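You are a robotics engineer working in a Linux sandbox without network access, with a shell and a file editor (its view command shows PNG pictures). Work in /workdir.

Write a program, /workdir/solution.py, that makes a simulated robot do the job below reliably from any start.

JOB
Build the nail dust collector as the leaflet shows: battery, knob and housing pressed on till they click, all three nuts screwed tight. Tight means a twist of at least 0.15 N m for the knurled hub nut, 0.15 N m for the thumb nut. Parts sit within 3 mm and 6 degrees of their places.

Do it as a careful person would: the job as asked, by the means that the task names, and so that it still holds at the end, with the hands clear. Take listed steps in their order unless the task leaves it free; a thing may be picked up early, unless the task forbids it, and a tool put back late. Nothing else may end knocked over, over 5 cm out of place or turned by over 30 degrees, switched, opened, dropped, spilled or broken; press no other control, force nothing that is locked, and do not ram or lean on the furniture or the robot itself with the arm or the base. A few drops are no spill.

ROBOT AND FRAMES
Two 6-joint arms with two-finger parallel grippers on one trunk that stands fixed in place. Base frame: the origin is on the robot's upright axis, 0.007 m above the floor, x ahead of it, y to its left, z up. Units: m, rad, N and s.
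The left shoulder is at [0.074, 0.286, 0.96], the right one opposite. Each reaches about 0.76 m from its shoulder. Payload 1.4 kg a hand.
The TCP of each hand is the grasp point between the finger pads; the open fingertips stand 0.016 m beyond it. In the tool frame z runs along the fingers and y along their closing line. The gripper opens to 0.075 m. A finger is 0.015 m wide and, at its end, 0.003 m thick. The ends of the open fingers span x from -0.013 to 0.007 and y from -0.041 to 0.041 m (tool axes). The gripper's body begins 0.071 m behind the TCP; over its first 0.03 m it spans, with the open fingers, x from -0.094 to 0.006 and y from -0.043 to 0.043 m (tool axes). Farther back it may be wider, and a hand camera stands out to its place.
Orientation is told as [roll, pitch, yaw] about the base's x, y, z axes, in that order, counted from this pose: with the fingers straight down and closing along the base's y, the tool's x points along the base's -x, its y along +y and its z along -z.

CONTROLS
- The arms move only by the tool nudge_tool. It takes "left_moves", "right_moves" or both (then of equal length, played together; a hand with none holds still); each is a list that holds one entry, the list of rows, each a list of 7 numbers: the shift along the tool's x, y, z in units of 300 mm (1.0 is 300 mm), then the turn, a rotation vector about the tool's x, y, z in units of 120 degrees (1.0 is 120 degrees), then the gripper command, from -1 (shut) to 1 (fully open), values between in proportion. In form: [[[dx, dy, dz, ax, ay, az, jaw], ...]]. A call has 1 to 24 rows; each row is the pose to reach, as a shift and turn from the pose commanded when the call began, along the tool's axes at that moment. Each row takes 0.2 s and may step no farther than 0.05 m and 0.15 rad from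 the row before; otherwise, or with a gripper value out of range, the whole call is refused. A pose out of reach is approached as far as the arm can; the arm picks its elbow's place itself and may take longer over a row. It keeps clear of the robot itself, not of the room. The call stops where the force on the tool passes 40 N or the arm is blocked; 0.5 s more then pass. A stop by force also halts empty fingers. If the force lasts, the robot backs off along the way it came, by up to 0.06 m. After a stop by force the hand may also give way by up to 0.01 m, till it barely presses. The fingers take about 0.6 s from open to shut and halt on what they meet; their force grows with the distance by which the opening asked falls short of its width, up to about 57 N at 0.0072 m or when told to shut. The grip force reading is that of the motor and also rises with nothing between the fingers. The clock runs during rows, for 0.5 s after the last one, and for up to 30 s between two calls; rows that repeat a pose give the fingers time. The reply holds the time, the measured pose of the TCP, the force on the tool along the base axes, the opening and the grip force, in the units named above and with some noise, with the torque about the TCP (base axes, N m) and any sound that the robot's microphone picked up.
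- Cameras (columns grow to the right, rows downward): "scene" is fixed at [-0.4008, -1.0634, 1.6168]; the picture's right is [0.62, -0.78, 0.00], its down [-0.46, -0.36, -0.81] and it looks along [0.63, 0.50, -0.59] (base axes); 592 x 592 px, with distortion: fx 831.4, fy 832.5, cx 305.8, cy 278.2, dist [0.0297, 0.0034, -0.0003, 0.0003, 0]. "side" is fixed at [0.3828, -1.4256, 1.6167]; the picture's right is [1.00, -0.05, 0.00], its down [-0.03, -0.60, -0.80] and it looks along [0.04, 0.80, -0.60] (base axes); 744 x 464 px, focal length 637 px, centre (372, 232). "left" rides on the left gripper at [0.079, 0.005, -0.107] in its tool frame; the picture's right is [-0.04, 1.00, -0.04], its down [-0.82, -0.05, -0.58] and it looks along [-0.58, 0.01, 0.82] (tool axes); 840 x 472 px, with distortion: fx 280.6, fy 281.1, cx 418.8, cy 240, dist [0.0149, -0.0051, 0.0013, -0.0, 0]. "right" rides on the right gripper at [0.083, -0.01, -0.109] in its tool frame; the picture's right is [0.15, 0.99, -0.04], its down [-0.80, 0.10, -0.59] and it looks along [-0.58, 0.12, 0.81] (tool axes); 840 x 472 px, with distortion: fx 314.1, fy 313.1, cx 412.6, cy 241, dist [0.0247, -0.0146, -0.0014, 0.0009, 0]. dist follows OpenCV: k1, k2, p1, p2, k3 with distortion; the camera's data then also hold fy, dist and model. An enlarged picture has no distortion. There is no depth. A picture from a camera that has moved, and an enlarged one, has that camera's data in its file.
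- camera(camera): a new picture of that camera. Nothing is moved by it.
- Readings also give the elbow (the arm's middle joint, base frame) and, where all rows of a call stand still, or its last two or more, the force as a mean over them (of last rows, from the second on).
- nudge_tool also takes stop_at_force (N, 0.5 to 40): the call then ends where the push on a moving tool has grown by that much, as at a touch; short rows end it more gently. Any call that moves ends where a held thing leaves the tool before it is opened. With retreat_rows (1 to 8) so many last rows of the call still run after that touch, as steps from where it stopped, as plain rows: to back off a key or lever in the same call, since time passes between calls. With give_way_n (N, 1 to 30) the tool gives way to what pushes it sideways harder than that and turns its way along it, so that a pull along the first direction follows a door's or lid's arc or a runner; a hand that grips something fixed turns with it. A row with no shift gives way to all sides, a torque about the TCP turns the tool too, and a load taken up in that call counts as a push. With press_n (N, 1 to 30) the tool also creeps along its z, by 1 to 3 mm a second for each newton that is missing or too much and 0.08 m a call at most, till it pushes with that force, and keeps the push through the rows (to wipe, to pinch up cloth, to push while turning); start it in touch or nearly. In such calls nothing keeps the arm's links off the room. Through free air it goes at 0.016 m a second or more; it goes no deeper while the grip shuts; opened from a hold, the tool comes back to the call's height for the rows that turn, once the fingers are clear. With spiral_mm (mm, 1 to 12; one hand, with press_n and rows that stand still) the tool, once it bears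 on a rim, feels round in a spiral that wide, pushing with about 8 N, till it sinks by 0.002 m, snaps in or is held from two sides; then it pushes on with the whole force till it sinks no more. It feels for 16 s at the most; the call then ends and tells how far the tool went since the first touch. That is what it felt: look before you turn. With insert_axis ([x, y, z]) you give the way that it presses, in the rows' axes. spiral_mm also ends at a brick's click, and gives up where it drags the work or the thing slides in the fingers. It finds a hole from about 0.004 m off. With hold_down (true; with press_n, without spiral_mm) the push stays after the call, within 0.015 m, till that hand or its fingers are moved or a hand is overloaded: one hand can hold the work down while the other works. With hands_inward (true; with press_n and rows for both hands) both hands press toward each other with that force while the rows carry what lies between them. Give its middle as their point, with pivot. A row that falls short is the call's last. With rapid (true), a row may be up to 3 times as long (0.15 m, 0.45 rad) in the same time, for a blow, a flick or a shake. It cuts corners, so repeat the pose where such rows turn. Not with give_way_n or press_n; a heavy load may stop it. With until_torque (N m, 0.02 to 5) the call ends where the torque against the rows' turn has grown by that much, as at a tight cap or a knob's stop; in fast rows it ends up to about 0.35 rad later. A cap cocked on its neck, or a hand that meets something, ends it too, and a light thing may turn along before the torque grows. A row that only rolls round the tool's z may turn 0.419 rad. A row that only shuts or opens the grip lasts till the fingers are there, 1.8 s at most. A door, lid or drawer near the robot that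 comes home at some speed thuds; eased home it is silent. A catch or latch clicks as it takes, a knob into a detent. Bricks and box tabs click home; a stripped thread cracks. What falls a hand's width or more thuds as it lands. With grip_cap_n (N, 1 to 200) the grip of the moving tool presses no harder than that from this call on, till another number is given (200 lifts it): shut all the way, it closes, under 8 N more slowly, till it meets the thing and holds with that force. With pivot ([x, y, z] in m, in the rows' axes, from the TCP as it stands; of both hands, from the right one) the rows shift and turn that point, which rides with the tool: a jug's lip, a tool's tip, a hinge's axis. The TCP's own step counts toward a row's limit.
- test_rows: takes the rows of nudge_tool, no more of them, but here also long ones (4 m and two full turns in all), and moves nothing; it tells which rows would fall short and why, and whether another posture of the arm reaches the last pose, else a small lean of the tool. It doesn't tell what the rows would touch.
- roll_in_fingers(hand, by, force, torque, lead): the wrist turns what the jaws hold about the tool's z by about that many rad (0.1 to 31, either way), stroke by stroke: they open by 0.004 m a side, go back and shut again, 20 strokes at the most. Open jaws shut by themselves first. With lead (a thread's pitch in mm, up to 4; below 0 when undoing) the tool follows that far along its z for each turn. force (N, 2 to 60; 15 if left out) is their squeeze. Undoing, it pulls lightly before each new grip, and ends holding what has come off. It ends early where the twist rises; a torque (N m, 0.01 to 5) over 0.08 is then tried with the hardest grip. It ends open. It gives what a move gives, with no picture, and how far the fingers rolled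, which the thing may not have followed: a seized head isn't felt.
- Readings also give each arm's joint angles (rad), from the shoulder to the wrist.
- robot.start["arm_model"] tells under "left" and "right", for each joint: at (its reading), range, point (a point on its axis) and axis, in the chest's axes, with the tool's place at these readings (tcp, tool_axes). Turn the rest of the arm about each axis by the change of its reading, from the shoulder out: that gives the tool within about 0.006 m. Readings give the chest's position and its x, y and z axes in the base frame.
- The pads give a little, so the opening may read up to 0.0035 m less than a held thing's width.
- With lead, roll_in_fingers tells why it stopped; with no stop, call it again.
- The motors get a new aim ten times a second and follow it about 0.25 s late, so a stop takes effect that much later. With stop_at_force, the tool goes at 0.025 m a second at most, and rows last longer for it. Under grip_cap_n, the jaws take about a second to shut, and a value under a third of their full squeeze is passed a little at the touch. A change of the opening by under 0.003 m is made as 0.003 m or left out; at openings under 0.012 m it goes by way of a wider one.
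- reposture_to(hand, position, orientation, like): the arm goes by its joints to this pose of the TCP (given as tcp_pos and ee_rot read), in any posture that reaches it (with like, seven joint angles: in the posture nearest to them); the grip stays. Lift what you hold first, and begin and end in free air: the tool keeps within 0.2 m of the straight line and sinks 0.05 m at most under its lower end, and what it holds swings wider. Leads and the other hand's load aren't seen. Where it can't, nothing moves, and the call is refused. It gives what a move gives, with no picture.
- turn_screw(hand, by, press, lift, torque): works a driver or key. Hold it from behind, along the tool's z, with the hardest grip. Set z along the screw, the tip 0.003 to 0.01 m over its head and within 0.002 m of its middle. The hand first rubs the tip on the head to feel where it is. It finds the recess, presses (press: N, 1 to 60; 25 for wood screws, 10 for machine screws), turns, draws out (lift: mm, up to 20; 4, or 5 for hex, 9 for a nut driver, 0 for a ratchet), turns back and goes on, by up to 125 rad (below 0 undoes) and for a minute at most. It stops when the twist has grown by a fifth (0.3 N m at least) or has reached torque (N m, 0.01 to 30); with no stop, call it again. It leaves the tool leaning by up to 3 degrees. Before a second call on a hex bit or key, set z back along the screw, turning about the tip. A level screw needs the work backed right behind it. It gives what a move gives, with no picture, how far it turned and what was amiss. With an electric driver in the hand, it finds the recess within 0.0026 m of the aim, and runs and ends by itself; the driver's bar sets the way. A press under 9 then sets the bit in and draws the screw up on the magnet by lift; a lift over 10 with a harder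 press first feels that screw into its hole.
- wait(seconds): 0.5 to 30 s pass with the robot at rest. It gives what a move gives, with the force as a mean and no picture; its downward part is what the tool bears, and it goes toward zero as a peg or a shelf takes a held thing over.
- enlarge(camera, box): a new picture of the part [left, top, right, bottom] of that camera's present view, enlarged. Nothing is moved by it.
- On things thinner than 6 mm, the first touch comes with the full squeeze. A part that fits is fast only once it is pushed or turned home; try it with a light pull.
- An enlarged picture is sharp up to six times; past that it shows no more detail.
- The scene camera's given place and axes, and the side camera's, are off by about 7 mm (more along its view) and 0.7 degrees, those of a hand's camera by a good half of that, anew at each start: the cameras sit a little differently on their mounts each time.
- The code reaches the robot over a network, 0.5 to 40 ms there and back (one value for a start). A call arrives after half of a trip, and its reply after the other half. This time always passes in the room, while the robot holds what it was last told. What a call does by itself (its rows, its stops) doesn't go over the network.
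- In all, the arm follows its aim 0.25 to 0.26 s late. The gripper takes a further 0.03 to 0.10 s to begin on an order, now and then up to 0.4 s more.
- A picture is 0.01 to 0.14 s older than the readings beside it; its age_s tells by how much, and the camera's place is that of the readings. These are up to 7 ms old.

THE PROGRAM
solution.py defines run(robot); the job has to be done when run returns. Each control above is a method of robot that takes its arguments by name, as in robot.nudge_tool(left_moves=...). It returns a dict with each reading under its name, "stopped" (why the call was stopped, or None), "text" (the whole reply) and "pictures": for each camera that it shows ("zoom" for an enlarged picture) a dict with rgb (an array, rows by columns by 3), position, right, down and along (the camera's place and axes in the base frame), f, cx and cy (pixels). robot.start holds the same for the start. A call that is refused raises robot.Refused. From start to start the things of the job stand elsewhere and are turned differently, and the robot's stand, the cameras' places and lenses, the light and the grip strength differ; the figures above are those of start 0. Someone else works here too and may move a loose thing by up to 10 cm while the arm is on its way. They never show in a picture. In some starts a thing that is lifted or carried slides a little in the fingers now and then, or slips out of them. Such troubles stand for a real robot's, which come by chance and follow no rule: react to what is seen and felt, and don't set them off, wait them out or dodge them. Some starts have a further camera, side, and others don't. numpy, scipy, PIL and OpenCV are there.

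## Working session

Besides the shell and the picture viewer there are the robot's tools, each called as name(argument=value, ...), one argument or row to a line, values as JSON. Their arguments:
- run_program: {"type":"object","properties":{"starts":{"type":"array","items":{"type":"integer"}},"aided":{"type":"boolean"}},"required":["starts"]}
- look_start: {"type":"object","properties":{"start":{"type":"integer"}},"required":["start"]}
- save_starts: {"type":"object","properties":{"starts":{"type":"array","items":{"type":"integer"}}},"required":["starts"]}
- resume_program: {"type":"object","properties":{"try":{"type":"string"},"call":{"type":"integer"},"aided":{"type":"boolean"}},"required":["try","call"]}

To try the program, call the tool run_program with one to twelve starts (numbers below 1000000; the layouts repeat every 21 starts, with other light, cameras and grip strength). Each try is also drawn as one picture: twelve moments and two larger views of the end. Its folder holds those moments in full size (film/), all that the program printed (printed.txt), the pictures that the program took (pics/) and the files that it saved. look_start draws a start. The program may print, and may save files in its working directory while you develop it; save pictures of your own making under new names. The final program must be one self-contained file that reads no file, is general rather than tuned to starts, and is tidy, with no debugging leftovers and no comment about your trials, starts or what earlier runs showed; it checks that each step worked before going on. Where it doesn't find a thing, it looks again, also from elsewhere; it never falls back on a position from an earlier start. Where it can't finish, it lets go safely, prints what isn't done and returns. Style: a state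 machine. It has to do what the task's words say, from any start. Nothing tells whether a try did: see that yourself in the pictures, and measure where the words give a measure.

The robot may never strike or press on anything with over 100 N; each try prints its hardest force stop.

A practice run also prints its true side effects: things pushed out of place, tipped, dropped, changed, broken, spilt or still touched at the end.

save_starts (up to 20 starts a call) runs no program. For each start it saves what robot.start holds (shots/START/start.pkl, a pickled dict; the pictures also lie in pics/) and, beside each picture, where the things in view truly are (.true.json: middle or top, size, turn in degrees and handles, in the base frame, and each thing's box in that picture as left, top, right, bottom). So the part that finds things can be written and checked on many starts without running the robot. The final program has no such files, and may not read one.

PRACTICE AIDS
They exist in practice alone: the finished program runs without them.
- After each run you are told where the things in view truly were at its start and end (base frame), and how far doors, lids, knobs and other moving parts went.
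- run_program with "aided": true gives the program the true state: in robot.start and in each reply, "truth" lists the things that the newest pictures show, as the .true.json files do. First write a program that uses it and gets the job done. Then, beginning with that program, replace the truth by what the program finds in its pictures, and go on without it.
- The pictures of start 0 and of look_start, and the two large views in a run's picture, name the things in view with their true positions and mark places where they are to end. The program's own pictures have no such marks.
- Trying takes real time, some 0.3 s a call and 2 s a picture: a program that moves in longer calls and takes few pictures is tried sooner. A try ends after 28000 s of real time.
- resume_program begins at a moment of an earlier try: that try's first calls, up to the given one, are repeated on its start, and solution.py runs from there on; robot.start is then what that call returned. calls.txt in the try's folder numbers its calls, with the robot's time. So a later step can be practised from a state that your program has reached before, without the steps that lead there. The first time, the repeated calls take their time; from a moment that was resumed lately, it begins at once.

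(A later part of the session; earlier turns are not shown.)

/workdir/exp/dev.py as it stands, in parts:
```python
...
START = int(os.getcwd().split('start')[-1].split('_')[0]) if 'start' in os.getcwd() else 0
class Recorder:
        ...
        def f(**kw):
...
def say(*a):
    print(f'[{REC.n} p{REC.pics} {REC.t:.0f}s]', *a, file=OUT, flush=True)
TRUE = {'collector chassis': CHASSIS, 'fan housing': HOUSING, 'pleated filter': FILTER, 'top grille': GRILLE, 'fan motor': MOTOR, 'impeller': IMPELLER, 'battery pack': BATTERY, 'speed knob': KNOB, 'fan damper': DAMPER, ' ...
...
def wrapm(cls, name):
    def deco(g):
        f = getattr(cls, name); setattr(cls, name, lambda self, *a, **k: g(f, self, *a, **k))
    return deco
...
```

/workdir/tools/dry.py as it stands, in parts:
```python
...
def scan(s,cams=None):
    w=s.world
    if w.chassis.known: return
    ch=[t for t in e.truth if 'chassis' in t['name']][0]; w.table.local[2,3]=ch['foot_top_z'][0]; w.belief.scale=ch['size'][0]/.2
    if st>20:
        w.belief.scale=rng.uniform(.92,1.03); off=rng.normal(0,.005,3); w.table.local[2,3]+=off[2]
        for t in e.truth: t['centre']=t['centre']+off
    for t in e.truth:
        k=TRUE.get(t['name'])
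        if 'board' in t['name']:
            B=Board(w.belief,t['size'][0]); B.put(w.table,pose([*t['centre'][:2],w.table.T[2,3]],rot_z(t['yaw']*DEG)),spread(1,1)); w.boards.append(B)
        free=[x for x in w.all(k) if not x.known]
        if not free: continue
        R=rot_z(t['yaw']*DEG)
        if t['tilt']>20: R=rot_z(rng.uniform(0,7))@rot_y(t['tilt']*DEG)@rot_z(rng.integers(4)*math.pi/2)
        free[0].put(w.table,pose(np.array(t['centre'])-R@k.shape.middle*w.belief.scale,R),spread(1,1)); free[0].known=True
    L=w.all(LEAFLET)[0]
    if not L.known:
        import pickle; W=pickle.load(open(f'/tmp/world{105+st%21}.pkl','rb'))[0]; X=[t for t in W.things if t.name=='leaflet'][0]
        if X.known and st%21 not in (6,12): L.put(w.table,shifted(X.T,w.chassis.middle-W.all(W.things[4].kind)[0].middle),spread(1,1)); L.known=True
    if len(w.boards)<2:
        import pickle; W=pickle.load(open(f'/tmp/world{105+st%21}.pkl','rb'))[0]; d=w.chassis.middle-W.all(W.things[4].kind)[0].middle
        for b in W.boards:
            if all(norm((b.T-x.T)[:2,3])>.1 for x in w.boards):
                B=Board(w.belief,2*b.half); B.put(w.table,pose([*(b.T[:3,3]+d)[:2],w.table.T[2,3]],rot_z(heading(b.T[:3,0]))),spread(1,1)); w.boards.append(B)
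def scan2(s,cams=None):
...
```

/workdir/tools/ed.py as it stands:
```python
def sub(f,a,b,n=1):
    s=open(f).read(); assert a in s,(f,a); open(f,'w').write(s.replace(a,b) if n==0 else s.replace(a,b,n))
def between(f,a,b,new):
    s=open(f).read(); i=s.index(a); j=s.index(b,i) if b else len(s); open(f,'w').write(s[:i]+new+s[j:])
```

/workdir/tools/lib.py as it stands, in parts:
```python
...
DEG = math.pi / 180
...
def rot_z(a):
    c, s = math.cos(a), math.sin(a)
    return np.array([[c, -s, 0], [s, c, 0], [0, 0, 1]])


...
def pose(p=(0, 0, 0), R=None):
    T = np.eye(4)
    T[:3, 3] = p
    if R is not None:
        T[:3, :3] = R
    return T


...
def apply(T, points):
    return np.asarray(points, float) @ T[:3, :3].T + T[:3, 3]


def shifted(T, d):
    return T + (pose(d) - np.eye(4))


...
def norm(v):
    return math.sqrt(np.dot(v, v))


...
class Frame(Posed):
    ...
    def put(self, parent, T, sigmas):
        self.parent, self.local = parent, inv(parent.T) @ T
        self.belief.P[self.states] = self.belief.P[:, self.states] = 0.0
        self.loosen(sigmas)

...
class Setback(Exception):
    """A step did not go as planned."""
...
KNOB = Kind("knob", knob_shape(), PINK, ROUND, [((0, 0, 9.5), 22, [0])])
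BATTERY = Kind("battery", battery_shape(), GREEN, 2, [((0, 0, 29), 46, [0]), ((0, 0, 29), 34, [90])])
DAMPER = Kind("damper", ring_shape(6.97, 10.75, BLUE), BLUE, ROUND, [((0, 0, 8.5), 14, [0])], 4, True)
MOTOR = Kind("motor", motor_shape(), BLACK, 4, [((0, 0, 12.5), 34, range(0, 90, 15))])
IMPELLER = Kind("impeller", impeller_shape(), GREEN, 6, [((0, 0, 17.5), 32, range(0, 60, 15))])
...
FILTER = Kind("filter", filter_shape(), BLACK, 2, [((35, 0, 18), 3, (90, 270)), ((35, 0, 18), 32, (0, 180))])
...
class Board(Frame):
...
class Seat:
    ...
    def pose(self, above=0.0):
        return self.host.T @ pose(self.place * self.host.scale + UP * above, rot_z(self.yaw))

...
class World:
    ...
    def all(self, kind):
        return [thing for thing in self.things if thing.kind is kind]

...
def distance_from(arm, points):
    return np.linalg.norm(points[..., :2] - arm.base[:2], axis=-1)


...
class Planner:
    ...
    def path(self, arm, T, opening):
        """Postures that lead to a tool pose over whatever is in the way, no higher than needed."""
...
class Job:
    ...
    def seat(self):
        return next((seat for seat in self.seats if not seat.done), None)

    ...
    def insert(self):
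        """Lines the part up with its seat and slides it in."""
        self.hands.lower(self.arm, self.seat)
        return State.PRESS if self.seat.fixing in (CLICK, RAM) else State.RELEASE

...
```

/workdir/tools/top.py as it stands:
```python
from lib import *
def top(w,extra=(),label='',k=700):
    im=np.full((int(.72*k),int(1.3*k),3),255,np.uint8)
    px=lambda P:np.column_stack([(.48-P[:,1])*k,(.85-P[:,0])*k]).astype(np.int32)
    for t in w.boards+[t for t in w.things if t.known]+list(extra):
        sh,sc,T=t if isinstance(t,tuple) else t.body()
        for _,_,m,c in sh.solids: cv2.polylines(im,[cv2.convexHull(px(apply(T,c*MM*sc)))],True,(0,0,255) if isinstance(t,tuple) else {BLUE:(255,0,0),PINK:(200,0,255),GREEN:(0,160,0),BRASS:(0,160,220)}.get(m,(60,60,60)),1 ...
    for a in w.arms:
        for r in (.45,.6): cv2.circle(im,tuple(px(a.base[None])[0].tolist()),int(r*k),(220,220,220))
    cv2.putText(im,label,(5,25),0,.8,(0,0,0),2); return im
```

```bash
cd /workdir && export OMP_NUM_THREADS=1 && cat > exp/inj.py <<'E'

COUNT = collections.Counter()
if START in (370, 371, 372):
    @wrapm(Hands, 'lower')
    def _(f, self, arm, seat):
        if seat.kind is (DAMPER, MOTOR, KNOB)[START - 370] and COUNT[0] < 2:
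            COUNT[0] += 1; raise Setback('INJECTED')
        f(self, arm, seat)
if START in (373, 374):
    @wrapm(Job, 'approach')
    def _(f, self):
        r = f(self)
        if self.seat.kind is (KNOB, IMPELLER)[START - 373] and COUNT[0] < 2:
            COUNT[0] += 1; say('SETBACK INJECTED'); raise Setback('INJECTED')
        return r
E
python - <<'E'
import sys; sys.path.insert(0,'tools')
from ed import *
sub('tools/dry.py',"""    for t in e.truth:
        k=TRUE""","""    if st>=1000:
        c0=np.array(ch['centre'])
        for _ in range(3000):
            a=rng.uniform(-112,-72)-ch['yaw']; G=pose((rng.uniform(.45,.62),rng.uniform(-.33,.05),c0[2]),rot_z(a*DEG))@pose(-c0)
            ps=[(apply(G,np.array(t['centre'])),TRUE[t['name']]) for t in e.truth if t['name'] in TRUE]
            if all(min(distance_from(x,p) for x in w.arms)<(.735 if k.small else .69) and p[0]>.2 for p,k in ps) and distance_from(w.right,apply(G,c0))<.6: break
        else: a=0; G=np.eye(4)
        for t in e.truth: t['centre']=apply(G,np.array(t['centre'])); t['yaw']=t.get('yaw',0)+a+(rng.uniform(0,360) if TRUE.get(t['name']) in (MOTOR,BATTERY,FILTER) else 0)
        turn=pose(ch['centre'],rot_z(a*DEG))@pose(-ch['centre'])
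    else: turn=np.eye(4)
    for t in e.truth:
        k=TRUE""")
sub('tools/dry.py',"L.put(w.table,shifted(X.T","L.put(w.table,turn@shifted(X.T")
sub('tools/dry.py',"""            if all(norm((b.T-x.T)[:2,3])>.1 for x in w.boards):
                B=Board(w.belief,2*b.half); B.put(w.table,pose(""","""            if all(norm((turn@shifted(b.T,d)-x.T)[:2,3])>.1 for x in w.boards):
                B=Board(w.belief,2*b.half); B.put(w.table,turn@pose(""")
E
./b exp/dev.py exp/inj.py && mkdir -p /tmp/drylib && (nohup nice python tools/dry.py $(seq 1008 1133) > /tmp/dry1.txt 2>&1 &) ; sleep 60; cat /tmp/dry1.txt | cut -c1-160
```

```text
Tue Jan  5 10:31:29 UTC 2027
UNCOVER: no damper is in sight and in reach
UNCOVER: no damper is in sight and in reach
Not done: damper put in place; motor put in place; impeller put in place; hub nut screwed tight; housing put in place; grille used crosswise to press the housin
1008 moves 8 sim 254 cpu 29 r 0.450->0.450 hits 0  battR dampL dampL
The dust collector is built.
1009 moves 24 sim 749 cpu 23 r 0.527->0.461 hits 57 (459, -1.2) motoR chasR battR battR dampL dampL grilR grilR nutR
```

run_program(
  starts=[365,368,347,370,371,372,373,374,375,376,377,378],
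  aided=true,
)

```text
start 365: the program ran to its end; ended at 1402 s after 1043 calls; force stops 0; side effects: none; picture: runs/044_start365/film.png
truly, at the start (base frame, m): collector chassis middle [0.458, -0.297, 0.767], turned -100.0 degrees; fan damper middle [0.322, 0.093, 0.75], turned 139.0 degrees; fan damper middle [0.61, -0.04, 0.758], turned 45.0 degrees; fan damper middle [0.353, 0.03, 0.758], turned 175.0 degrees; fan damper middle [0.392, 0.068, 0.758], turned 107.0 degrees; fan motor middle [0.442, 0.207, 0.774], turned -111.0 degrees; impeller middle [0.5, -0.092, 0.762], turned -126.0 degrees; pleated filter middle [0.475, -0.52, 0.766], turned -17.0 degrees; top grille middle [0.455, -0.674, 0.762], turned 168.0 degrees; battery pack middle [0.274, -0.438, 0.77], turned 77.0 degrees; speed knob middle [0.344, -0.271, 0.753], turned 100.0 degrees; knurled hub nut middle [0.225, -0.571, 0.759], turned -25.0 degrees; fan housing middle [0.558, 0.064, 0.799], turned 77.0 degrees; thumb nut middle [0.339, -0.333, 0.751], turned -51.0 degrees; thumb nut middle [0.214, -0.644, 0.759], turned 88.0 degrees; fan board middle [0.488, 0.003, 0.749], turned -103.0 degrees
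truly, at the end (base frame, m): collector chassis middle [0.458, -0.296, 0.767], turned -100.0 degrees; fan damper middle [0.496, -0.316, 0.762], turned 86.0 degrees; fan damper middle [0.431, -0.221, 0.762], turned 3.0 degrees; fan damper middle [0.511, -0.236, 0.762], turned 162.0 degrees; fan damper middle [0.416, -0.301, 0.762], turned 27.0 degrees; fan motor middle [0.463, -0.268, 0.792], turned 169.0 degrees; impeller middle [0.464, -0.268, 0.795], turned -132.0 degrees; pleated filter middle [0.463, -0.268, 0.834], turned -101.0 degrees; top grille middle [0.463, -0.267, 0.841], turned -101.0 degrees; battery pack middle [0.472, -0.369, 0.785], turned 80.0 degrees; speed knob middle [0.41, -0.358, 0.787], turned 106.0 degrees; knurled hub nut middle [0.463, -0.268, 0.811], turned -117.0 degrees; fan housing middle [0.463, -0.268, 0.803], turned 79.0 degrees; thumb nut middle [0.393, -0.255, 0.843], turned -48.0 degrees; thumb nut middle [0.534, -0.282, 0.843], turned 41.0 degrees; filter board middle [0.366, -0.564, 0.749], turned -108.0 degrees
The dust collector is built.

start 368: the program ran to its end; ended at 1506 s after 1173 calls; force stops 1, the hardest at 44 N; side effects: none; picture: runs/044_start368/film.png
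truly, at the start (base frame, m): collector chassis middle [0.573, -0.085, 0.758], turned -83.0 degrees; fan damper middle [0.326, 0.274, 0.75], turned -91.0 degrees; fan damper middle [0.348, 0.212, 0.75], turned 20.0 degrees; fan damper middle [0.369, 0.07, 0.75], turned -178.0 degrees; fan damper middle [0.392, 0.309, 0.75], turned -44.0 degrees; fan motor middle [0.453, 0.075, 0.768], turned 72.0 degrees; impeller middle [0.572, 0.09, 0.753], turned -117.0 degrees; pleated filter middle [0.646, -0.285, 0.757], turned 112.0 degrees; top grille middle [0.717, -0.463, 0.753], turned -113.0 degrees; battery pack middle [0.434, -0.274, 0.761], turned -158.0 degrees; speed knob middle [0.543, -0.225, 0.752], turned 124.0 degrees; knurled hub nut middle [0.466, -0.472, 0.75], turned -4.0 degrees; fan housing middle [0.551, 0.25, 0.789], turned 30.0 degrees; thumb nut middle [0.615, -0.565, 0.743], turned -5.0 degrees; thumb nut middle [0.481, -0.328, 0.751], turned 49.0 degrees; fan board middle [0.485, 0.177, 0.74], turned -80.0 degrees
truly, at the end (base frame, m): collector chassis middle [0.465, -0.101, 0.758], turned -84.0 degrees; fan damper middle [0.427, -0.116, 0.754], turned -105.0 degrees; fan damper middle [0.498, -0.03, 0.754], turned -15.0 degrees; fan damper middle [0.419, -0.038, 0.754], turned -167.0 degrees; fan damper middle [0.506, -0.109, 0.754], turned -152.0 degrees; fan motor middle [0.463, -0.074, 0.782], turned 96.0 degrees; impeller middle [0.462, -0.074, 0.786], turned -147.0 degrees; pleated filter middle [0.463, -0.073, 0.824], turned 96.0 degrees; top grille middle [0.463, -0.073, 0.831], turned -84.0 degrees; battery pack middle [0.497, -0.165, 0.777], turned -85.0 degrees; speed knob middle [0.436, -0.171, 0.778], turned 174.0 degrees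; knurled hub nut middle [0.463, -0.074, 0.801], turned -97.0 degrees; fan housing middle [0.463, -0.073, 0.793], turned -84.0 degrees; thumb nut middle [0.393, -0.08, 0.832], turned -112.0 degrees; thumb nut middle [0.532, -0.065, 0.832], turned -91.0 degrees; fan board middle [0.485, 0.177, 0.74], turned -80.0 degrees
CARRY: the left arm was stopped: stopped in row 6 (left hand): the held thing left the tool; the commanded pose is now the measured one
SET_DOWN: the motor is not where it was expected
CARRY: the left arm was stopped: stopped in row 2 (left hand): the force on the tool passed its limit at 44 N (the readings are from after the stop); the commanded pose is now the measured one
The dust collector is built.

start 347: the program ran to its end; ended at 1759 s after 1456 calls; force stops 0; side effects: none; picture: runs/044_start347/film.png
truly, at the start (base frame, m): collector chassis middle [0.573, -0.085, 0.758], turned -83.0 degrees; fan damper middle [0.326, 0.274, 0.75], turned -91.0 degrees; fan damper middle [0.348, 0.212, 0.75], turned 20.0 degrees; fan damper middle [0.369, 0.07, 0.75], turned -178.0 degrees; fan damper middle [0.392, 0.309, 0.75], turned -44.0 degrees; fan motor middle [0.453, 0.075, 0.768], turned 72.0 degrees; impeller middle [0.572, 0.09, 0.753], turned -117.0 degrees; pleated filter middle [0.646, -0.285, 0.757], turned 112.0 degrees; top grille middle [0.717, -0.463, 0.753], turned -113.0 degrees; battery pack middle [0.434, -0.274, 0.761], turned -158.0 degrees; speed knob middle [0.543, -0.225, 0.752], turned 124.0 degrees; knurled hub nut middle [0.466, -0.472, 0.75], turned -4.0 degrees; fan housing middle [0.551, 0.25, 0.789], turned 30.0 degrees; thumb nut middle [0.615, -0.565, 0.743], turned -5.0 degrees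; thumb nut middle [0.481, -0.328, 0.751], turned 49.0 degrees; fan board middle [0.485, 0.177, 0.74], turned -80.0 degrees
truly, at the end (base frame, m): collector chassis middle [0.468, -0.092, 0.758], turned -84.0 degrees; fan damper middle [0.43, -0.109, 0.754], turned -38.0 degrees; fan damper middle [0.5, -0.021, 0.754], turned -13.0 degrees; fan damper middle [0.421, -0.03, 0.754], turned -167.0 degrees; fan damper middle [0.509, -0.1, 0.754], turned -61.0 degrees; fan motor middle [0.465, -0.065, 0.782], turned 6.0 degrees; impeller middle [0.465, -0.065, 0.786], turned -130.0 degrees; pleated filter middle [0.465, -0.065, 0.824], turned 96.0 degrees; top grille middle [0.465, -0.065, 0.831], turned -84.0 degrees; battery pack middle [0.501, -0.156, 0.777], turned -83.0 degrees; speed knob middle [0.44, -0.163, 0.778], turned 145.0 degrees; knurled hub nut middle [0.465, -0.065, 0.801], turned -122.0 degrees; fan housing middle [0.465, -0.065, 0.793], turned -83.0 degrees; thumb nut middle [0.395, -0.073, 0.832], turned -104.0 degrees; thumb nut middle [0.535, -0.057, 0.832], turned -89.0 degrees; fan board middle [0.485, 0.177, 0.74], turned -80.0 degrees
INSERT: the battery could not be lined up
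INSERT: the battery could not be lined up
CARRY: the left arm was stopped: stopped in row 12 (left hand): the held thing left the tool; the commanded pose is now the measured one
CARRY: the left arm was stopped: stopped in row 6 (left hand): the held thing left the tool; the commanded pose is now the measured one
The dust collector is built.

start 370: the program ran to its end; ended at 1704 s after 1268 calls; force stops 0; side effects: none; picture: runs/044_start370/film.png
truly, at the start (base frame, m): collector chassis middle [0.508, -0.253, 0.755], turned -107.0 degrees; fan damper middle [0.368, 0.06, 0.738], turned 116.0 degrees; fan damper middle [0.342, -0.009, 0.738], turned -50.0 degrees; fan damper middle [0.35, -0.184, 0.738], turned 46.0 degrees; fan damper middle [0.35, -0.224, 0.738], turned 171.0 degrees; fan motor middle [0.491, -0.029, 0.765], turned -114.0 degrees; impeller middle [0.605, -0.054, 0.75], turned 140.0 degrees; pleated filter middle [0.465, -0.452, 0.754], turned 92.0 degrees; top grille middle [0.517, -0.614, 0.75], turned 58.0 degrees; battery pack middle [0.37, -0.449, 0.758], turned -41.0 degrees; speed knob middle [0.293, -0.494, 0.749], turned -56.0 degrees; knurled hub nut middle [0.259, -0.508, 0.739], turned -141.0 degrees; fan housing middle [0.6, 0.081, 0.787], turned 77.0 degrees; thumb nut middle [0.381, -0.251, 0.739], turned 160.0 degrees; thumb nut middle [0.313, -0.578, 0.748], turned 22.0 degrees; filter board middle [0.425, -0.535, 0.737], turned -89.0 degrees
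truly, at the end (base frame, m): collector chassis middle [0.507, -0.25, 0.755], turned -111.0 degrees; fan damper middle [0.541, -0.277, 0.75], turned 32.0 degrees; fan damper middle [0.464, -0.247, 0.75], turned -82.0 degrees; fan damper middle [0.494, -0.17, 0.75], turned 56.0 degrees; fan damper middle [0.571, -0.2, 0.75], turned 167.0 degrees; fan motor middle [0.517, -0.224, 0.78], turned -112.0 degrees; impeller middle [0.517, -0.224, 0.784], turned 112.0 degrees; pleated filter middle [0.517, -0.223, 0.823], turned 67.0 degrees; top grille middle [0.518, -0.223, 0.83], turned 67.0 degrees; battery pack middle [0.507, -0.325, 0.775], turned -111.0 degrees; speed knob middle [0.447, -0.302, 0.776], turned -28.0 degrees; knurled hub nut middle [0.517, -0.224, 0.799], turned 170.0 degrees; fan housing middle [0.517, -0.223, 0.791], turned 67.0 degrees; thumb nut middle [0.45, -0.195, 0.832], turned 113.0 degrees; thumb nut middle [0.585, -0.251, 0.832], turned -55.0 degrees; filter board middle [0.425, -0.535, 0.737], turned -89.0 degrees
INSERT: INJECTED
INSERT: INJECTED
GRASP: the housing has slid between the fingers
GRASP: the housing has slid between the fingers
GRASP: the hand did not get to the housing
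SET_DOWN: the grille has turned between the fingers
The dust collector is built.

start 371: the program ran to its end; ended at 1752 s after 1430 calls; force stops 0; side effects: none; picture: runs/044_start371/film.png
truly, at the start (base frame, m): collector chassis middle [0.577, -0.194, 0.769], turned -98.0 degrees; fan damper middle [0.539, 0.193, 0.76], turned -123.0 degrees; fan damper middle [0.479, 0.087, 0.76], turned -177.0 degrees; fan damper middle [0.409, 0.131, 0.753], turned 85.0 degrees; fan damper middle [0.433, 0.107, 0.76], turned -92.0 degrees; fan motor middle [0.454, -0.084, 0.776], turned -17.0 degrees; impeller middle [0.655, -0.006, 0.763], turned -130.0 degrees; pleated filter middle [0.616, -0.442, 0.767], turned -18.0 degrees; top grille middle [0.582, -0.598, 0.763], turned 54.0 degrees; battery pack middle [0.42, -0.322, 0.772], turned -143.0 degrees; speed knob middle [0.431, -0.2, 0.755], turned -107.0 degrees; knurled hub nut middle [0.457, -0.496, 0.76], turned 73.0 degrees; fan housing middle [0.678, 0.133, 0.8], turned -90.0 degrees; thumb nut middle [0.326, -0.537, 0.753], turned -4.0 degrees; thumb nut middle [0.362, -0.635, 0.753], turned 34.0 degrees; fan board middle [0.561, 0.081, 0.75], turned -96.0 degrees
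truly, at the end (base frame, m): collector chassis middle [0.578, -0.193, 0.769], turned -99.0 degrees; fan damper middle [0.616, -0.212, 0.764], turned 147.0 degrees; fan damper middle [0.548, -0.119, 0.764], turned 161.0 degrees; fan damper middle [0.535, -0.199, 0.764], turned 11.0 degrees; fan damper middle [0.628, -0.131, 0.764], turned -104.0 degrees; fan motor middle [0.582, -0.165, 0.794], turned -10.0 degrees; impeller middle [0.582, -0.166, 0.797], turned -131.0 degrees; pleated filter middle [0.582, -0.165, 0.836], turned 81.0 degrees; top grille middle [0.583, -0.166, 0.843], turned -99.0 degrees; battery pack middle [0.593, -0.266, 0.787], turned 81.0 degrees; speed knob middle [0.531, -0.256, 0.789], turned -86.0 degrees; knurled hub nut middle [0.582, -0.165, 0.813], turned -53.0 degrees; fan housing middle [0.582, -0.165, 0.805], turned -99.0 degrees; thumb nut middle [0.511, -0.154, 0.845], turned -88.0 degrees; thumb nut middle [0.653, -0.177, 0.845], turned -40.0 degrees; filter board middle [0.507, -0.466, 0.75], turned -96.0 degrees
GRASP: the battery has slid between the fingers
CARRY: the right arm was stopped: stopped in row 5 (right hand): the held thing left the tool; the commanded pose is now the measured one
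INSERT: INJECTED
INSERT: INJECTED
CARRY: the right arm was stopped: stopped in row 5 (right hand): the held thing left the tool; the commanded pose is now the measured one
GRASP: the filter has slipped out of the fingers
RECOVER: the right arm was stopped: stopped in row 1 (right hand): the held thing left the tool; the commanded pose is now the measured one
The dust collector is built.

start 372: the program ran to its end; ended at 1323 s after 1103 calls; force stops 0; side effects: none; picture: runs/044_start372/film.png
truly, at the start (base frame, m): collector chassis middle [0.5, 0.011, 0.755], turned -85.0 degrees; fan damper middle [0.268, 0.322, 0.74], turned -145.0 degrees; fan damper middle [0.293, 0.259, 0.74], turned 142.0 degrees; fan damper middle [0.37, 0.279, 0.747], turned 82.0 degrees; fan damper middle [0.335, -0.076, 0.74], turned 82.0 degrees; fan motor middle [0.333, 0.158, 0.765], turned 108.0 degrees; impeller middle [0.519, 0.174, 0.751], turned -44.0 degrees; pleated filter middle [0.521, -0.176, 0.754], turned 35.0 degrees; top grille middle [0.583, -0.322, 0.751], turned -163.0 degrees; battery pack middle [0.379, -0.02, 0.751], turned -165.0 degrees; speed knob middle [0.338, -0.251, 0.742], turned -120.0 degrees; knurled hub nut middle [0.362, -0.45, 0.74], turned 9.0 degrees; fan housing middle [0.509, 0.329, 0.785], turned -77.0 degrees; thumb nut middle [0.379, -0.321, 0.748], turned -85.0 degrees; thumb nut middle [0.331, -0.204, 0.74], turned 41.0 degrees; fan board middle [0.45, 0.275, 0.738], turned -90.0 degrees
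truly, at the end (base frame, m): collector chassis middle [0.496, 0.014, 0.755], turned -88.0 degrees; fan damper middle [0.535, 0.004, 0.751], turned 133.0 degrees; fan damper middle [0.458, 0.001, 0.751], turned -148.0 degrees; fan damper middle [0.532, 0.081, 0.751], turned 75.0 degrees; fan damper middle [0.455, 0.079, 0.751], turned 87.0 degrees; fan motor middle [0.495, 0.041, 0.779], turned 91.0 degrees; impeller middle [0.495, 0.042, 0.783], turned -60.0 degrees; pleated filter middle [0.494, 0.042, 0.82], turned 92.0 degrees; top grille middle [0.494, 0.042, 0.826], turned -88.0 degrees; battery pack middle [0.523, -0.051, 0.773], turned 92.0 degrees; speed knob middle [0.463, -0.053, 0.775], turned -90.0 degrees; knurled hub nut middle [0.495, 0.041, 0.797], turned 1.0 degrees; fan housing middle [0.495, 0.041, 0.79], turned -88.0 degrees; thumb nut middle [0.426, 0.039, 0.828], turned -106.0 degrees; thumb nut middle [0.563, 0.044, 0.828], turned -48.0 degrees; fan board middle [0.45, 0.275, 0.738], turned -90.0 degrees
INSERT: INJECTED
INSERT: INJECTED
The dust collector is built.

start 373: the program ran to its end; ended at 1487 s after 1134 calls; force stops 0; side effects: none; picture: runs/044_start373/film.png
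truly, at the start (base frame, m): collector chassis middle [0.495, -0.274, 0.76], turned -93.0 degrees; fan damper middle [0.585, -0.06, 0.751], turned 137.0 degrees; fan damper middle [0.436, 0.129, 0.751], turned -133.0 degrees; fan damper middle [0.551, 0.2, 0.743], turned -61.0 degrees; fan damper middle [0.623, -0.252, 0.743], turned -112.0 degrees; fan motor middle [0.348, -0.293, 0.761], turned -6.0 degrees; impeller middle [0.369, -0.147, 0.747], turned -97.0 degrees; pleated filter middle [0.486, -0.479, 0.759], turned 96.0 degrees; top grille middle [0.491, -0.643, 0.755], turned -12.0 degrees; battery pack middle [0.396, -0.458, 0.763], turned 155.0 degrees; speed knob middle [0.596, -0.529, 0.746], turned -9.0 degrees; knurled hub nut middle [0.27, -0.67, 0.744], turned 34.0 degrees; fan housing middle [0.627, 0.037, 0.79], turned -128.0 degrees; thumb nut middle [0.273, -0.516, 0.744], turned 28.0 degrees; thumb nut middle [0.38, -0.585, 0.752], turned 145.0 degrees; filter board middle [0.428, -0.559, 0.742], turned -90.0 degrees
truly, at the end (base frame, m): collector chassis middle [0.497, -0.272, 0.76], turned -95.0 degrees; fan damper middle [0.542, -0.209, 0.755], turned 102.0 degrees; fan damper middle [0.456, -0.281, 0.755], turned -148.0 degrees; fan damper middle [0.535, -0.288, 0.755], turned -122.0 degrees; fan motor middle [0.499, -0.245, 0.784], turned -5.0 degrees; impeller middle [0.499, -0.245, 0.787], turned -111.0 degrees; pleated filter middle [0.499, -0.245, 0.825], turned 85.0 degrees; top grille middle [0.498, -0.245, 0.832], turned 85.0 degrees; battery pack middle [0.517, -0.342, 0.777], turned 85.0 degrees; speed knob middle [0.456, -0.336, 0.78], turned 8.0 degrees; knurled hub nut middle [0.499, -0.245, 0.802], turned 110.0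 degrees; fan housing middle [0.499, -0.245, 0.794], turned -95.0 degrees; thumb nut middle [0.429, -0.239, 0.833], turned 41.0 degrees; thumb nut middle [0.569, -0.251, 0.833], turned -157.0 degrees; filter board middle [0.428, -0.559, 0.742], turned -90.0 degrees
APPROACH: INJECTED
APPROACH: INJECTED
The dust collector is built.

start 374: the program ran to its end; ended at 1501 s after 1182 calls; force stops 0; side effects: none; picture: runs/044_start374/film.png
truly, at the start (base frame, m): collector chassis middle [0.528, -0.163, 0.766], turned -99.0 degrees; fan damper middle [0.54, 0.29, 0.751], turned 127.0 degrees; fan damper middle [0.386, -0.092, 0.751], turned -157.0 degrees; fan damper middle [0.496, 0.32, 0.751], turned -36.0 degrees; fan damper middle [0.385, 0.301, 0.751], turned -152.0 degrees; fan motor middle [0.42, 0.17, 0.775], turned -121.0 degrees; impeller middle [0.626, 0.011, 0.762], turned 117.0 degrees; pleated filter middle [0.566, -0.361, 0.765], turned -77.0 degrees; top grille middle [0.622, -0.549, 0.762], turned 5.0 degrees; battery pack middle [0.416, -0.429, 0.769], turned 95.0 degrees; speed knob middle [0.367, -0.186, 0.753], turned -93.0 degrees; knurled hub nut middle [0.409, -0.135, 0.751], turned 151.0 degrees; fan housing middle [0.63, 0.157, 0.796], turned 102.0 degrees; thumb nut middle [0.353, -0.64, 0.752], turned -115.0 degrees; thumb nut middle [0.564, -0.654, 0.752], turned -88.0 degrees; fan board middle [0.532, 0.106, 0.749], turned -95.0 degrees
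truly, at the end (base frame, m): collector chassis middle [0.525, -0.162, 0.766], turned -98.0 degrees; fan damper middle [0.572, -0.103, 0.762], turned 66.0 degrees; fan damper middle [0.497, -0.093, 0.762], turned -136.0 degrees; fan damper middle [0.562, -0.179, 0.762], turned -106.0 degrees; fan damper middle [0.486, -0.168, 0.762], turned 160.0 degrees; fan motor middle [0.529, -0.136, 0.79], turned 171.0 degrees; impeller middle [0.529, -0.136, 0.793], turned 111.0 degrees; pleated filter middle [0.529, -0.137, 0.829], turned -98.0 degrees; top grille middle [0.529, -0.136, 0.836], turned 82.0 degrees; battery pack middle [0.541, -0.229, 0.783], turned -99.0 degrees; speed knob middle [0.482, -0.221, 0.786], turned -86.0 degrees; knurled hub nut middle [0.529, -0.136, 0.807], turned -162.0 degrees; fan housing middle [0.529, -0.136, 0.8], turned 82.0 degrees; thumb nut middle [0.463, -0.126, 0.837], turned -29.0 degrees; thumb nut middle [0.596, -0.145, 0.837], turned -50.0 degrees; filter board middle [0.499, -0.443, 0.749], turned -86.0 degrees
APPROACH: INJECTED
APPROACH: INJECTED
The dust collector is built.

start 375: the program ran to its end; ended at 1543 s after 1171 calls; force stops 0; side effects: none; picture: runs/044_start375/film.png
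truly, at the start (base frame, m): collector chassis middle [0.609, -0.088, 0.755], turned -97.0 degrees; fan damper middle [0.473, 0.191, 0.747], turned 14.0 degrees; fan damper middle [0.404, 0.092, 0.739], turned 74.0 degrees; fan damper middle [0.443, 0.241, 0.747], turned 7.0 degrees; fan damper middle [0.396, 0.013, 0.739], turned 68.0 degrees; fan motor middle [0.515, 0.099, 0.765], turned -44.0 degrees; impeller middle [0.66, 0.083, 0.751], turned -138.0 degrees; pleated filter middle [0.638, -0.293, 0.755], turned 82.0 degrees; top grille middle [0.638, -0.457, 0.751], turned -46.0 degrees; battery pack middle [0.415, -0.275, 0.756], turned 180.0 degrees; speed knob middle [0.433, -0.119, 0.742], turned -177.0 degrees; knurled hub nut middle [0.51, -0.241, 0.748], turned -156.0 degrees; fan housing middle [0.566, 0.243, 0.785], turned 102.0 degrees; thumb nut middle [0.471, -0.274, 0.748], turned -176.0 degrees; thumb nut middle [0.435, -0.552, 0.74], turned -125.0 degrees; filter board middle [0.568, -0.346, 0.738], turned -90.0 degrees
truly, at the end (base frame, m): collector chassis middle [0.499, -0.09, 0.755], turned -88.0 degrees; fan damper middle [0.462, -0.104, 0.751], turned -65.0 degrees; fan damper middle [0.535, -0.023, 0.751], turned 97.0 degrees; fan damper middle [0.538, -0.1, 0.751], turned -35.0 degrees; fan damper middle [0.458, -0.026, 0.751], turned 80.0 degrees; fan motor middle [0.498, -0.063, 0.779], turned -88.0 degrees; impeller middle [0.498, -0.063, 0.782], turned -163.0 degrees; pleated filter middle [0.498, -0.063, 0.819], turned 93.0 degrees; top grille middle [0.499, -0.063, 0.826], turned 92.0 degrees; battery pack middle [0.527, -0.154, 0.773], turned -88.0 degrees; speed knob middle [0.468, -0.157, 0.775], turned -177.0 degrees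; knurled hub nut middle [0.498, -0.063, 0.796], turned -151.0 degrees; fan housing middle [0.498, -0.063, 0.789], turned 92.0 degrees; thumb nut middle [0.567, -0.06, 0.827], turned 110.0 degrees; thumb nut middle [0.43, -0.066, 0.827], turned -116.0 degrees; fan board middle [0.546, 0.182, 0.738], turned -81.0 degrees
The dust collector is built.

start 376: the program ran to its end; ended at 1491 s after 1123 calls; force stops 0; side effects: none; picture: runs/044_start376/film.png
truly, at the start (base frame, m): collector chassis middle [0.507, -0.207, 0.752], turned -93.0 degrees; fan damper middle [0.34, 0.068, 0.744], turned -16.0 degrees; fan damper middle [0.362, 0.105, 0.744], turned 15.0 degrees; fan damper middle [0.644, -0.12, 0.736], turned 107.0 degrees; fan damper middle [0.52, 0.247, 0.736], turned -138.0 degrees; fan motor middle [0.374, -0.274, 0.753], turned -179.0 degrees; impeller middle [0.566, -0.024, 0.747], turned 89.0 degrees; pleated filter middle [0.575, -0.395, 0.751], turned 169.0 degrees; top grille middle [0.626, -0.546, 0.747], turned -172.0 degrees; battery pack middle [0.39, -0.432, 0.755], turned 84.0 degrees; speed knob middle [0.323, -0.447, 0.739], turned -74.0 degrees; knurled hub nut middle [0.338, -0.609, 0.737], turned 118.0 degrees; fan housing middle [0.532, 0.109, 0.781], turned -176.0 degrees; thumb nut middle [0.659, -0.265, 0.737], turned -177.0 degrees; thumb nut middle [0.486, -0.693, 0.737], turned 93.0 degrees; filter board middle [0.505, -0.473, 0.735], turned -88.0 degrees
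truly, at the end (base frame, m): collector chassis middle [0.508, -0.207, 0.752], turned -93.0 degrees; fan damper middle [0.549, -0.145, 0.747], turned -34.0 degrees; fan damper middle [0.469, -0.216, 0.747], turned 42.0 degrees; fan damper middle [0.474, -0.141, 0.747], turned 101.0 degrees; fan damper middle [0.545, -0.22, 0.747], turned 54.0 degrees; fan motor middle [0.509, -0.181, 0.775], turned 176.0 degrees; impeller middle [0.509, -0.181, 0.778], turned 91.0 degrees; pleated filter middle [0.509, -0.181, 0.814], turned -94.0 degrees; top grille middle [0.51, -0.18, 0.821], turned -94.0 degrees; battery pack middle [0.528, -0.272, 0.769], turned -94.0 degrees; speed knob middle [0.47, -0.269, 0.771], turned -68.0 degrees; knurled hub nut middle [0.509, -0.181, 0.792], turned 31.0 degrees; fan housing middle [0.509, -0.18, 0.785], turned 86.0 degrees; thumb nut middle [0.576, -0.185, 0.822], turned -26.0 degrees; thumb nut middle [0.443, -0.176, 0.822], turned -10.0 degrees; filter board middle [0.505, -0.473, 0.735], turned -88.0 degrees
GRASP: the hand did not get to the battery
The dust collector is built.

start 377: the program ran to its end; ended at 1629 s after 1221 calls; force stops 0; side effects: none; picture: runs/044_start377/film.png
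truly, at the start (base frame, m): collector chassis middle [0.535, -0.209, 0.764], turned -85.0 degrees; fan damper middle [0.538, 0.107, 0.755], turned -119.0 degrees; fan damper middle [0.469, 0.153, 0.755], turned 83.0 degrees; fan damper middle [0.58, 0.251, 0.747], turned -54.0 degrees; fan damper middle [0.431, -0.101, 0.747], turned 143.0 degrees; fan motor middle [0.518, -0.005, 0.774], turned -30.0 degrees; impeller middle [0.665, -0.008, 0.759], turned -63.0 degrees; pleated filter middle [0.448, -0.392, 0.763], turned 12.0 degrees; top grille middle [0.493, -0.554, 0.759], turned 21.0 degrees; battery pack middle [0.337, -0.339, 0.767], turned 158.0 degrees; speed knob middle [0.385, -0.185, 0.75], turned -105.0 degrees; knurled hub nut middle [0.315, -0.561, 0.756], turned 81.0 degrees; fan housing middle [0.718, 0.104, 0.795], turned -95.0 degrees; thumb nut middle [0.278, -0.471, 0.748], turned -5.0 degrees; thumb nut middle [0.36, -0.519, 0.756], turned -96.0 degrees; filter board middle [0.462, -0.482, 0.746], turned -95.0 degrees
truly, at the end (base frame, m): collector chassis middle [0.536, -0.206, 0.764], turned -87.0 degrees; fan damper middle [0.573, -0.136, 0.759], turned -160.0 degrees; fan damper middle [0.496, -0.221, 0.759], turned 58.0 degrees; fan damper middle [0.577, -0.216, 0.759], turned -94.0 degrees; fan damper middle [0.492, -0.14, 0.759], turned 139.0 degrees; fan motor middle [0.534, -0.178, 0.788], turned -88.0 degrees; impeller middle [0.534, -0.179, 0.792], turned -73.0 degrees; pleated filter middle [0.534, -0.179, 0.83], turned 94.0 degrees; top grille middle [0.534, -0.179, 0.837], turned -86.0 degrees; battery pack middle [0.565, -0.273, 0.782], turned -88.0 degrees; speed knob middle [0.503, -0.277, 0.784], turned -104.0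 degrees; knurled hub nut middle [0.534, -0.178, 0.807], turned 40.0 degrees; fan housing middle [0.534, -0.178, 0.799], turned -86.0 degrees; thumb nut middle [0.463, -0.183, 0.839], turned -31.0 degrees; thumb nut middle [0.606, -0.174, 0.839], turned -151.0 degrees; filter board middle [0.462, -0.482, 0.746], turned -95.0 degrees
SET_DOWN: the battery has turned between the fingers
The dust collector is built.

start 378: the program ran to its end; ended at 1568 s after 1179 calls; force stops 0; side effects: none; picture: runs/044_start378/film.png
truly, at the start (base frame, m): collector chassis middle [0.565, -0.288, 0.754], turned -107.0 degrees; fan damper middle [0.756, -0.055, 0.739], turned -82.0 degrees; fan damper middle [0.556, 0.006, 0.746], turned -6.0 degrees; fan damper middle [0.554, 0.148, 0.739], turned -147.0 degrees; fan damper middle [0.421, -0.034, 0.739], turned -46.0 degrees; fan motor middle [0.448, -0.166, 0.76], turned 7.0 degrees; impeller middle [0.632, -0.132, 0.749], turned 14.0 degrees; pleated filter middle [0.545, -0.539, 0.753], turned 84.0 degrees; top grille middle [0.481, -0.704, 0.749], turned 137.0 degrees; battery pack middle [0.378, -0.294, 0.75], turned 25.0 degrees; speed knob middle [0.327, -0.73, 0.741], turned 180.0 degrees; knurled hub nut middle [0.431, -0.337, 0.739], turned -26.0 degrees; fan housing middle [0.661, 0.008, 0.784], turned 86.0 degrees; thumb nut middle [0.334, -0.645, 0.747], turned -168.0 degrees; thumb nut middle [0.35, -0.396, 0.739], turned 42.0 degrees; filter board middle [0.474, -0.575, 0.737], turned -110.0 degrees
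truly, at the end (base frame, m): collector chassis middle [0.482, -0.296, 0.754], turned -97.0 degrees; fan damper middle [0.519, -0.312, 0.75], turned -88.0 degrees; fan damper middle [0.528, -0.235, 0.75], turned -58.0 degrees; fan damper middle [0.451, -0.226, 0.75], turned -67.0 degrees; fan motor middle [0.485, -0.269, 0.778], turned -97.0 degrees; impeller middle [0.484, -0.269, 0.781], turned 7.0 degrees; pleated filter middle [0.484, -0.269, 0.818], turned 84.0 degrees; top grille middle [0.486, -0.269, 0.825], turned 84.0 degrees; battery pack middle [0.499, -0.364, 0.772], turned 83.0 degrees; speed knob middle [0.44, -0.357, 0.774], turned -143.0 degrees; knurled hub nut middle [0.485, -0.269, 0.796], turned 158.0 degrees; fan housing middle [0.485, -0.269, 0.788], turned 84.0 degrees; thumb nut middle [0.553, -0.276, 0.826], turned 80.0 degrees; thumb nut middle [0.417, -0.262, 0.826], turned -113.0 degrees
CARRY: the right arm was stopped: stopped in row 4 (right hand): the held thing left the tool; the commanded pose is now the measured one
The dust collector is built.
```

```bash
cd /workdir && cp -r src src_v8 && ./sm 044 8 | cut -c1-220; grep -v "is built" /tmp/dry1.txt | grep -B3 -A1 "Not done" | cut -c1-130; grep -c "is built" /tmp/dry1.txt
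```

```text
044_start347 L11 [1456 p497 1759s] END 15 15  0.991 cpu 132 real 3754 motL~ chaR~ knoR batR~ batR ! batR ! batR~ batR damR damL damL ! damR~ damR damL motR impL ! impR nutR houL griR~ griR griR~ filR griR nutR nutR~ nutR
   [283 p134 244s] insert the battery could not be lined up
   [394 p186 321s] insert the battery could not be lined up
   [547 p248 480s] carry the left arm was stopped: stopped in row 12 (left hand): the held thing left the tool; the commanded pose is now the mea
   [686 p299 656s] carry the left arm was stopped: stopped in row 6 (left hand): the held thing left the tool; the commanded pose is now the meas
044_start365 L8 [1043 p329 1402s] END 15 15  1.012 cpu 115 real 2980 knoR batR~ batR damR~ damR damR damR damR motL~ motR impR nutR houL~ houR griR griR~ filR griR nutR nutR
044_start368 L11 [1173 p365 1506s] END 15 15  0.991 cpu 124 real 3278 motL~ ! motL~ ! chaR~ knoR batR~ batR damR damL damL damL~ damR motR impL nutR houL ! houL~ houL griR~ griR griR~ filR griR nutR nutR~ nutR
   [50 p37 51s] carry the left arm was stopped: stopped in row 6 (left hand): the held thing left the tool; the commanded pose is now the measure
   [56 p39 58s] set_down the motor is not where it was expected
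   [581 p217 711s] carry the left arm was stopped: stopped in row 2 (left hand): the force on the tool passed its limit at 44 N (the readings are
044_start370 L13 [1268 p419 1704s] END 15 15  1.024 cpu 211 real 3645 knoR batR~ batR damR ! damR ! damR~ damR damR damR damR motR impR nutR ! ! ! houL~ houR griR griR~ ! griR~ filR griR nutR nutR
   [170 p87 158s] insert INJECTED
   [174 p87 163s] insert INJECTED
   [615 p238 726s] grasp the housing has slid between the fingers
   [646 p255 796s] grasp the housing has slid between the fingers
   [681 p273 864s] grasp the hand did not get to the housing
   [798 p320 986s] set_down the grille has turned between the fingers
044_start371 L14 [1430 p460 1752s] END 15 15  1.012 cpu 155 real 3567 knoR ! batR~ batR ! batR damR damR damL~ damR damL~ damR motR ! motR ! motR~ motR ! motR impR~ impR nutR houL~ houR griR~ griR griR~ ! ! filR~ filR gr
   [95 p59 85s] grasp the battery has slid between the fingers
   [150 p74 145s] carry the right arm was stopped: stopped in row 5 (right hand): the held thing left the tool; the commanded pose is now the mea
   [425 p190 421s] insert INJECTED
   [429 p190 426s] insert INJECTED
   [467 p208 455s] carry the right arm was stopped: stopped in row 5 (right hand): the held thing left the tool; the commanded pose is now the me
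   [870 p329 966s] grasp the filter has slipped out of the fingers
   [872 p329 968s] recover the right arm was stopped: stopped in row 1 (right hand): the held thing left the tool; the commanded pose is now the 
044_start372 L15 [1103 p373 1323s] END 15 15  0.974 cpu 117 real 2896 knoR ! knoR ! knoR~ knoR batL~ batR damL damL damL damL motL impL nutR houL griR griR~ filR griL nutL nutR
   [51 p38 46s] insert INJECTED
   [55 p38 51s] insert INJECTED
044_start373 L16 [1134 p352 1487s] END 15 15  0.986 cpu 115 real 3254 ! ! knoR batR~ batR damR damR damL~ damR damL~ damR motR impR nutR houL~ houR griR griR~ filR griR nutR nutR
   [46 p37 45s] INJECTED
   [54 p39 55s] INJECTED
044_start374 L17 [1182 p388 1501s] END 15 15  0.949 cpu 126 real 3431 knoR batR~ batR damR damL~ damR damL~ damR damL~ damR motR ! ! impR~ impR nutR houL~ houR griR griR~ filR griR nutR nutR
   [374 p161 395s] INJECTED
   [382 p163 406s] INJECTED
044_start375 L18 [1171 p362 1543s] END 15 15  0.962 cpu 117 real 3354 knoR~ chaR~ knoR batR~ batR~ batR damR damR damL damR~ damR motL impL nutR houL griR griR~ filR griR nutR nutR
044_start376 L19 [1123 p342 1491s] END 15 15  0.940 cpu 120 real 3461 knoR ! batR~ batR damR~ damR damR damR damL~ damR motR impR nutR houL~ houR griR~ griR griR~ filR griR nutR~ nutR nutR
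   [99 p62 94s] grasp the hand did not get to the battery
044_start377 L20 [1221 p385 1629s] END 15 15  1.007 cpu 124 real 3395 knoR batR~ ! batR~ batR damR damL~ damR damL~ damR damL~ damR motR impR~ impR nutR houL~ houR griR griR~ filR griR nutR nutR
   [93 p57 86s] set_down the battery has turned between the fingers
044_start378 L0 [1179 p360 1568s] END 15 15  0.969 cpu 147 real 3266 motR~ nutR~ chaR~ knoR batR~ batR damR damL~ damR damL~ damR impR~ houR~ ! houR~ houR~ damR~ damR motR impR nutR houR griR griR~ filR griR nutR nutR
   [378 p152 417s] carry the right arm was stopped: stopped in row 4 (right hand): the held thing left the tool; the commanded pose is now the me
UNCOVER: no damper is in sight and in reach
UNCOVER: no damper is in sight and in reach
Not done: damper put in place; motor put in place; impeller put in place; hub nut screwed tight; housing put in place; grille used
1008 moves 8 sim 254 cpu 29 r 0.450->0.450 hits 0  battR dampL dampL
--
1026 moves 18 sim 614 cpu 15 r 0.492->0.492 hits 56 (319, -1.2) battR dampL grilR
UNCOVER: no damper is in sight and in reach
UNCOVER: no damper is in sight and in reach
Not done: damper put in place; motor put in place; impeller put in place; hub nut screwed tight; housing put in place; grille used
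1027 moves 8 sim 254 cpu 57 r 0.531->0.531 hits 0  battR dampL dampL
--
1045 moves 23 sim 735 cpu 29 r 0.494->0.494 hits 54 (456, -0.4) knobR battR dampR dampR dampL dampL housL grilR
UNCOVER: no grille is in sight and in reach
UNCOVER: no grille is in sight and in reach
Not done: grille used crosswise to press the housing home; filter put in place; grille put in place; thumb nut screwed tight; thum
1046 moves 15 sim 453 cpu 26 r 0.462->0.462 hits 8 (238, -0.4) battR dampL dampL dampL housL
1047 moves 20 sim 667 cpu 19 r 0.436->0.436 hits 25 (84, -0.4) battR dampL grilR grilR nutR
UNCOVER: no grille is in sight and in reach
UNCOVER: no grille is in sight and in reach
Not done: grille used crosswise to press the housing home; filter put in place; grille put in place; thumb nut screwed tight; thum
1048 moves 12 sim 381 cpu 17 r 0.408->0.408 hits 0  battR dampL
--
1055 moves 21 sim 698 cpu 18 r 0.463->0.463 hits 50 (433, -0.4) battR battR dampL grilR grilR nutR
UNCOVER: no grille is in sight and in reach
UNCOVER: no grille is in sight and in reach
Not done: grille used crosswise to press the housing home; filter put in place; grille put in place; thumb nut screwed tight; thum
1056 moves 14 sim 405 cpu 17 r 0.530->0.530 hits 0  battR impeR nutR housL
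--
1058 moves 27 sim 816 cpu 32 r 0.551->0.447 hits 58 (462, -1.1) knobR nutR chasR battR dampL dampL impeL housL housL dampL grilR g
UNCOVER: no impeller is in sight and in reach
UNCOVER: no impeller is in sight and in reach
Not done: impeller put in place; hub nut screwed tight; housing put in place; grille used crosswise to press the housing home; fil
1059 moves 11 sim 331 cpu 17 r 0.501->0.501 hits 0  battR dampR dampL dampL
UNCOVER: no knob is in sight and in reach
UNCOVER: no knob is in sight and in reach
Not done: knob pressed on till it clicks; battery pressed on till it clicks; damper put in place; damper put in place; damper put 
1060 moves 0 sim 38 cpu 32 r 0.594->0.594 hits 0  
--
1070 moves 19 sim 635 cpu 13 r 0.411->0.411 hits 56 (209, -0.6) battR dampL housL grilR
UNCOVER: no damper is in sight and in reach
UNCOVER: no damper is in sight and in reach
Not done: damper put in place; motor put in place; impeller put in place; hub nut screwed tight; housing put in place; grille used
1071 moves 10 sim 298 cpu 28 r 0.551->0.476 hits 0  motoR chasR battR dampL dampL
--
1096 moves 18 sim 624 cpu 18 r 0.454->0.454 hits 54 (384, -0.5) battR housL grilR
UNCOVER: no hub nut is in sight and in reach
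UNCOVER: no hub nut is in sight and in reach
Not done: hub nut screwed tight; housing put in place; grille used crosswise to press the housing home; filter put in place; grill
1097 moves 12 sim 360 cpu 22 r 0.542->0.542 hits 0  battR battR dampL dampL
--
1102 moves 18 sim 645 cpu 14 r 0.454->0.502 hits 28 (387, -0.1) battR dampL grilR
APPROACH: the right arm has no clear path
APPROACH: the right arm has no clear path
Not done: filter put in place; grille put in place; thumb nut screwed tight; thumb nut screwed tight.
1103 moves 14 sim 407 cpu 12 r 0.524->0.446 hits 25 (264, -4.9) chasR battR grilR
--
1110 moves 20 sim 672 cpu 14 r 0.562->0.459 hits 0  knobR chasR battR dampR grilR
UNCOVER: no grille is in sight and in reach
UNCOVER: no grille is in sight and in reach
Not done: grille used crosswise to press the housing home; filter put in place; grille put in place; thumb nut screwed tight; thum
1111 moves 20 sim 561 cpu 21 r 0.532->0.481 hits 0  filtR battR nutR chasR dampR dampL dampL impeL nutR housL
--
1113 moves 23 sim 767 cpu 29 r 0.563->0.472 hits 48 (472, -0.6) motoL battR nutR chasR motoR housL dampL grilR
UNCOVER: no grille is in sight and in reach
UNCOVER: no grille is in sight and in reach
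Not done: grille used crosswise to press the housing home; filter put in place; grille put in place; thumb nut screwed tight; thum
1114 moves 12 sim 376 cpu 15 r 0.514->0.514 hits 8 (209, -0.5) battR dampL
--
1122 moves 20 sim 677 cpu 14 r 0.544->0.446 hits 54 (421, -0.7) battR nutR chasR dampL grilR
UNCOVER: no knob is in sight and in reach
UNCOVER: no knob is in sight and in reach
Not done: knob pressed on till it clicks; battery pressed on till it clicks; damper put in place; damper put in place; damper put 
1123 moves 2 sim 80 cpu 37 r 0.577->0.466 hits 0  motoR chasR
UNCOVER: no filter is in sight and in reach
UNCOVER: no filter is in sight and in reach
Not done: filter put in place; grille put in place; thumb nut screwed tight; thumb nut screwed tight.
1124 moves 14 sim 416 cpu 20 r 0.511->0.420 hits 8 (210, -0.5) chasR battR grilR
112
```

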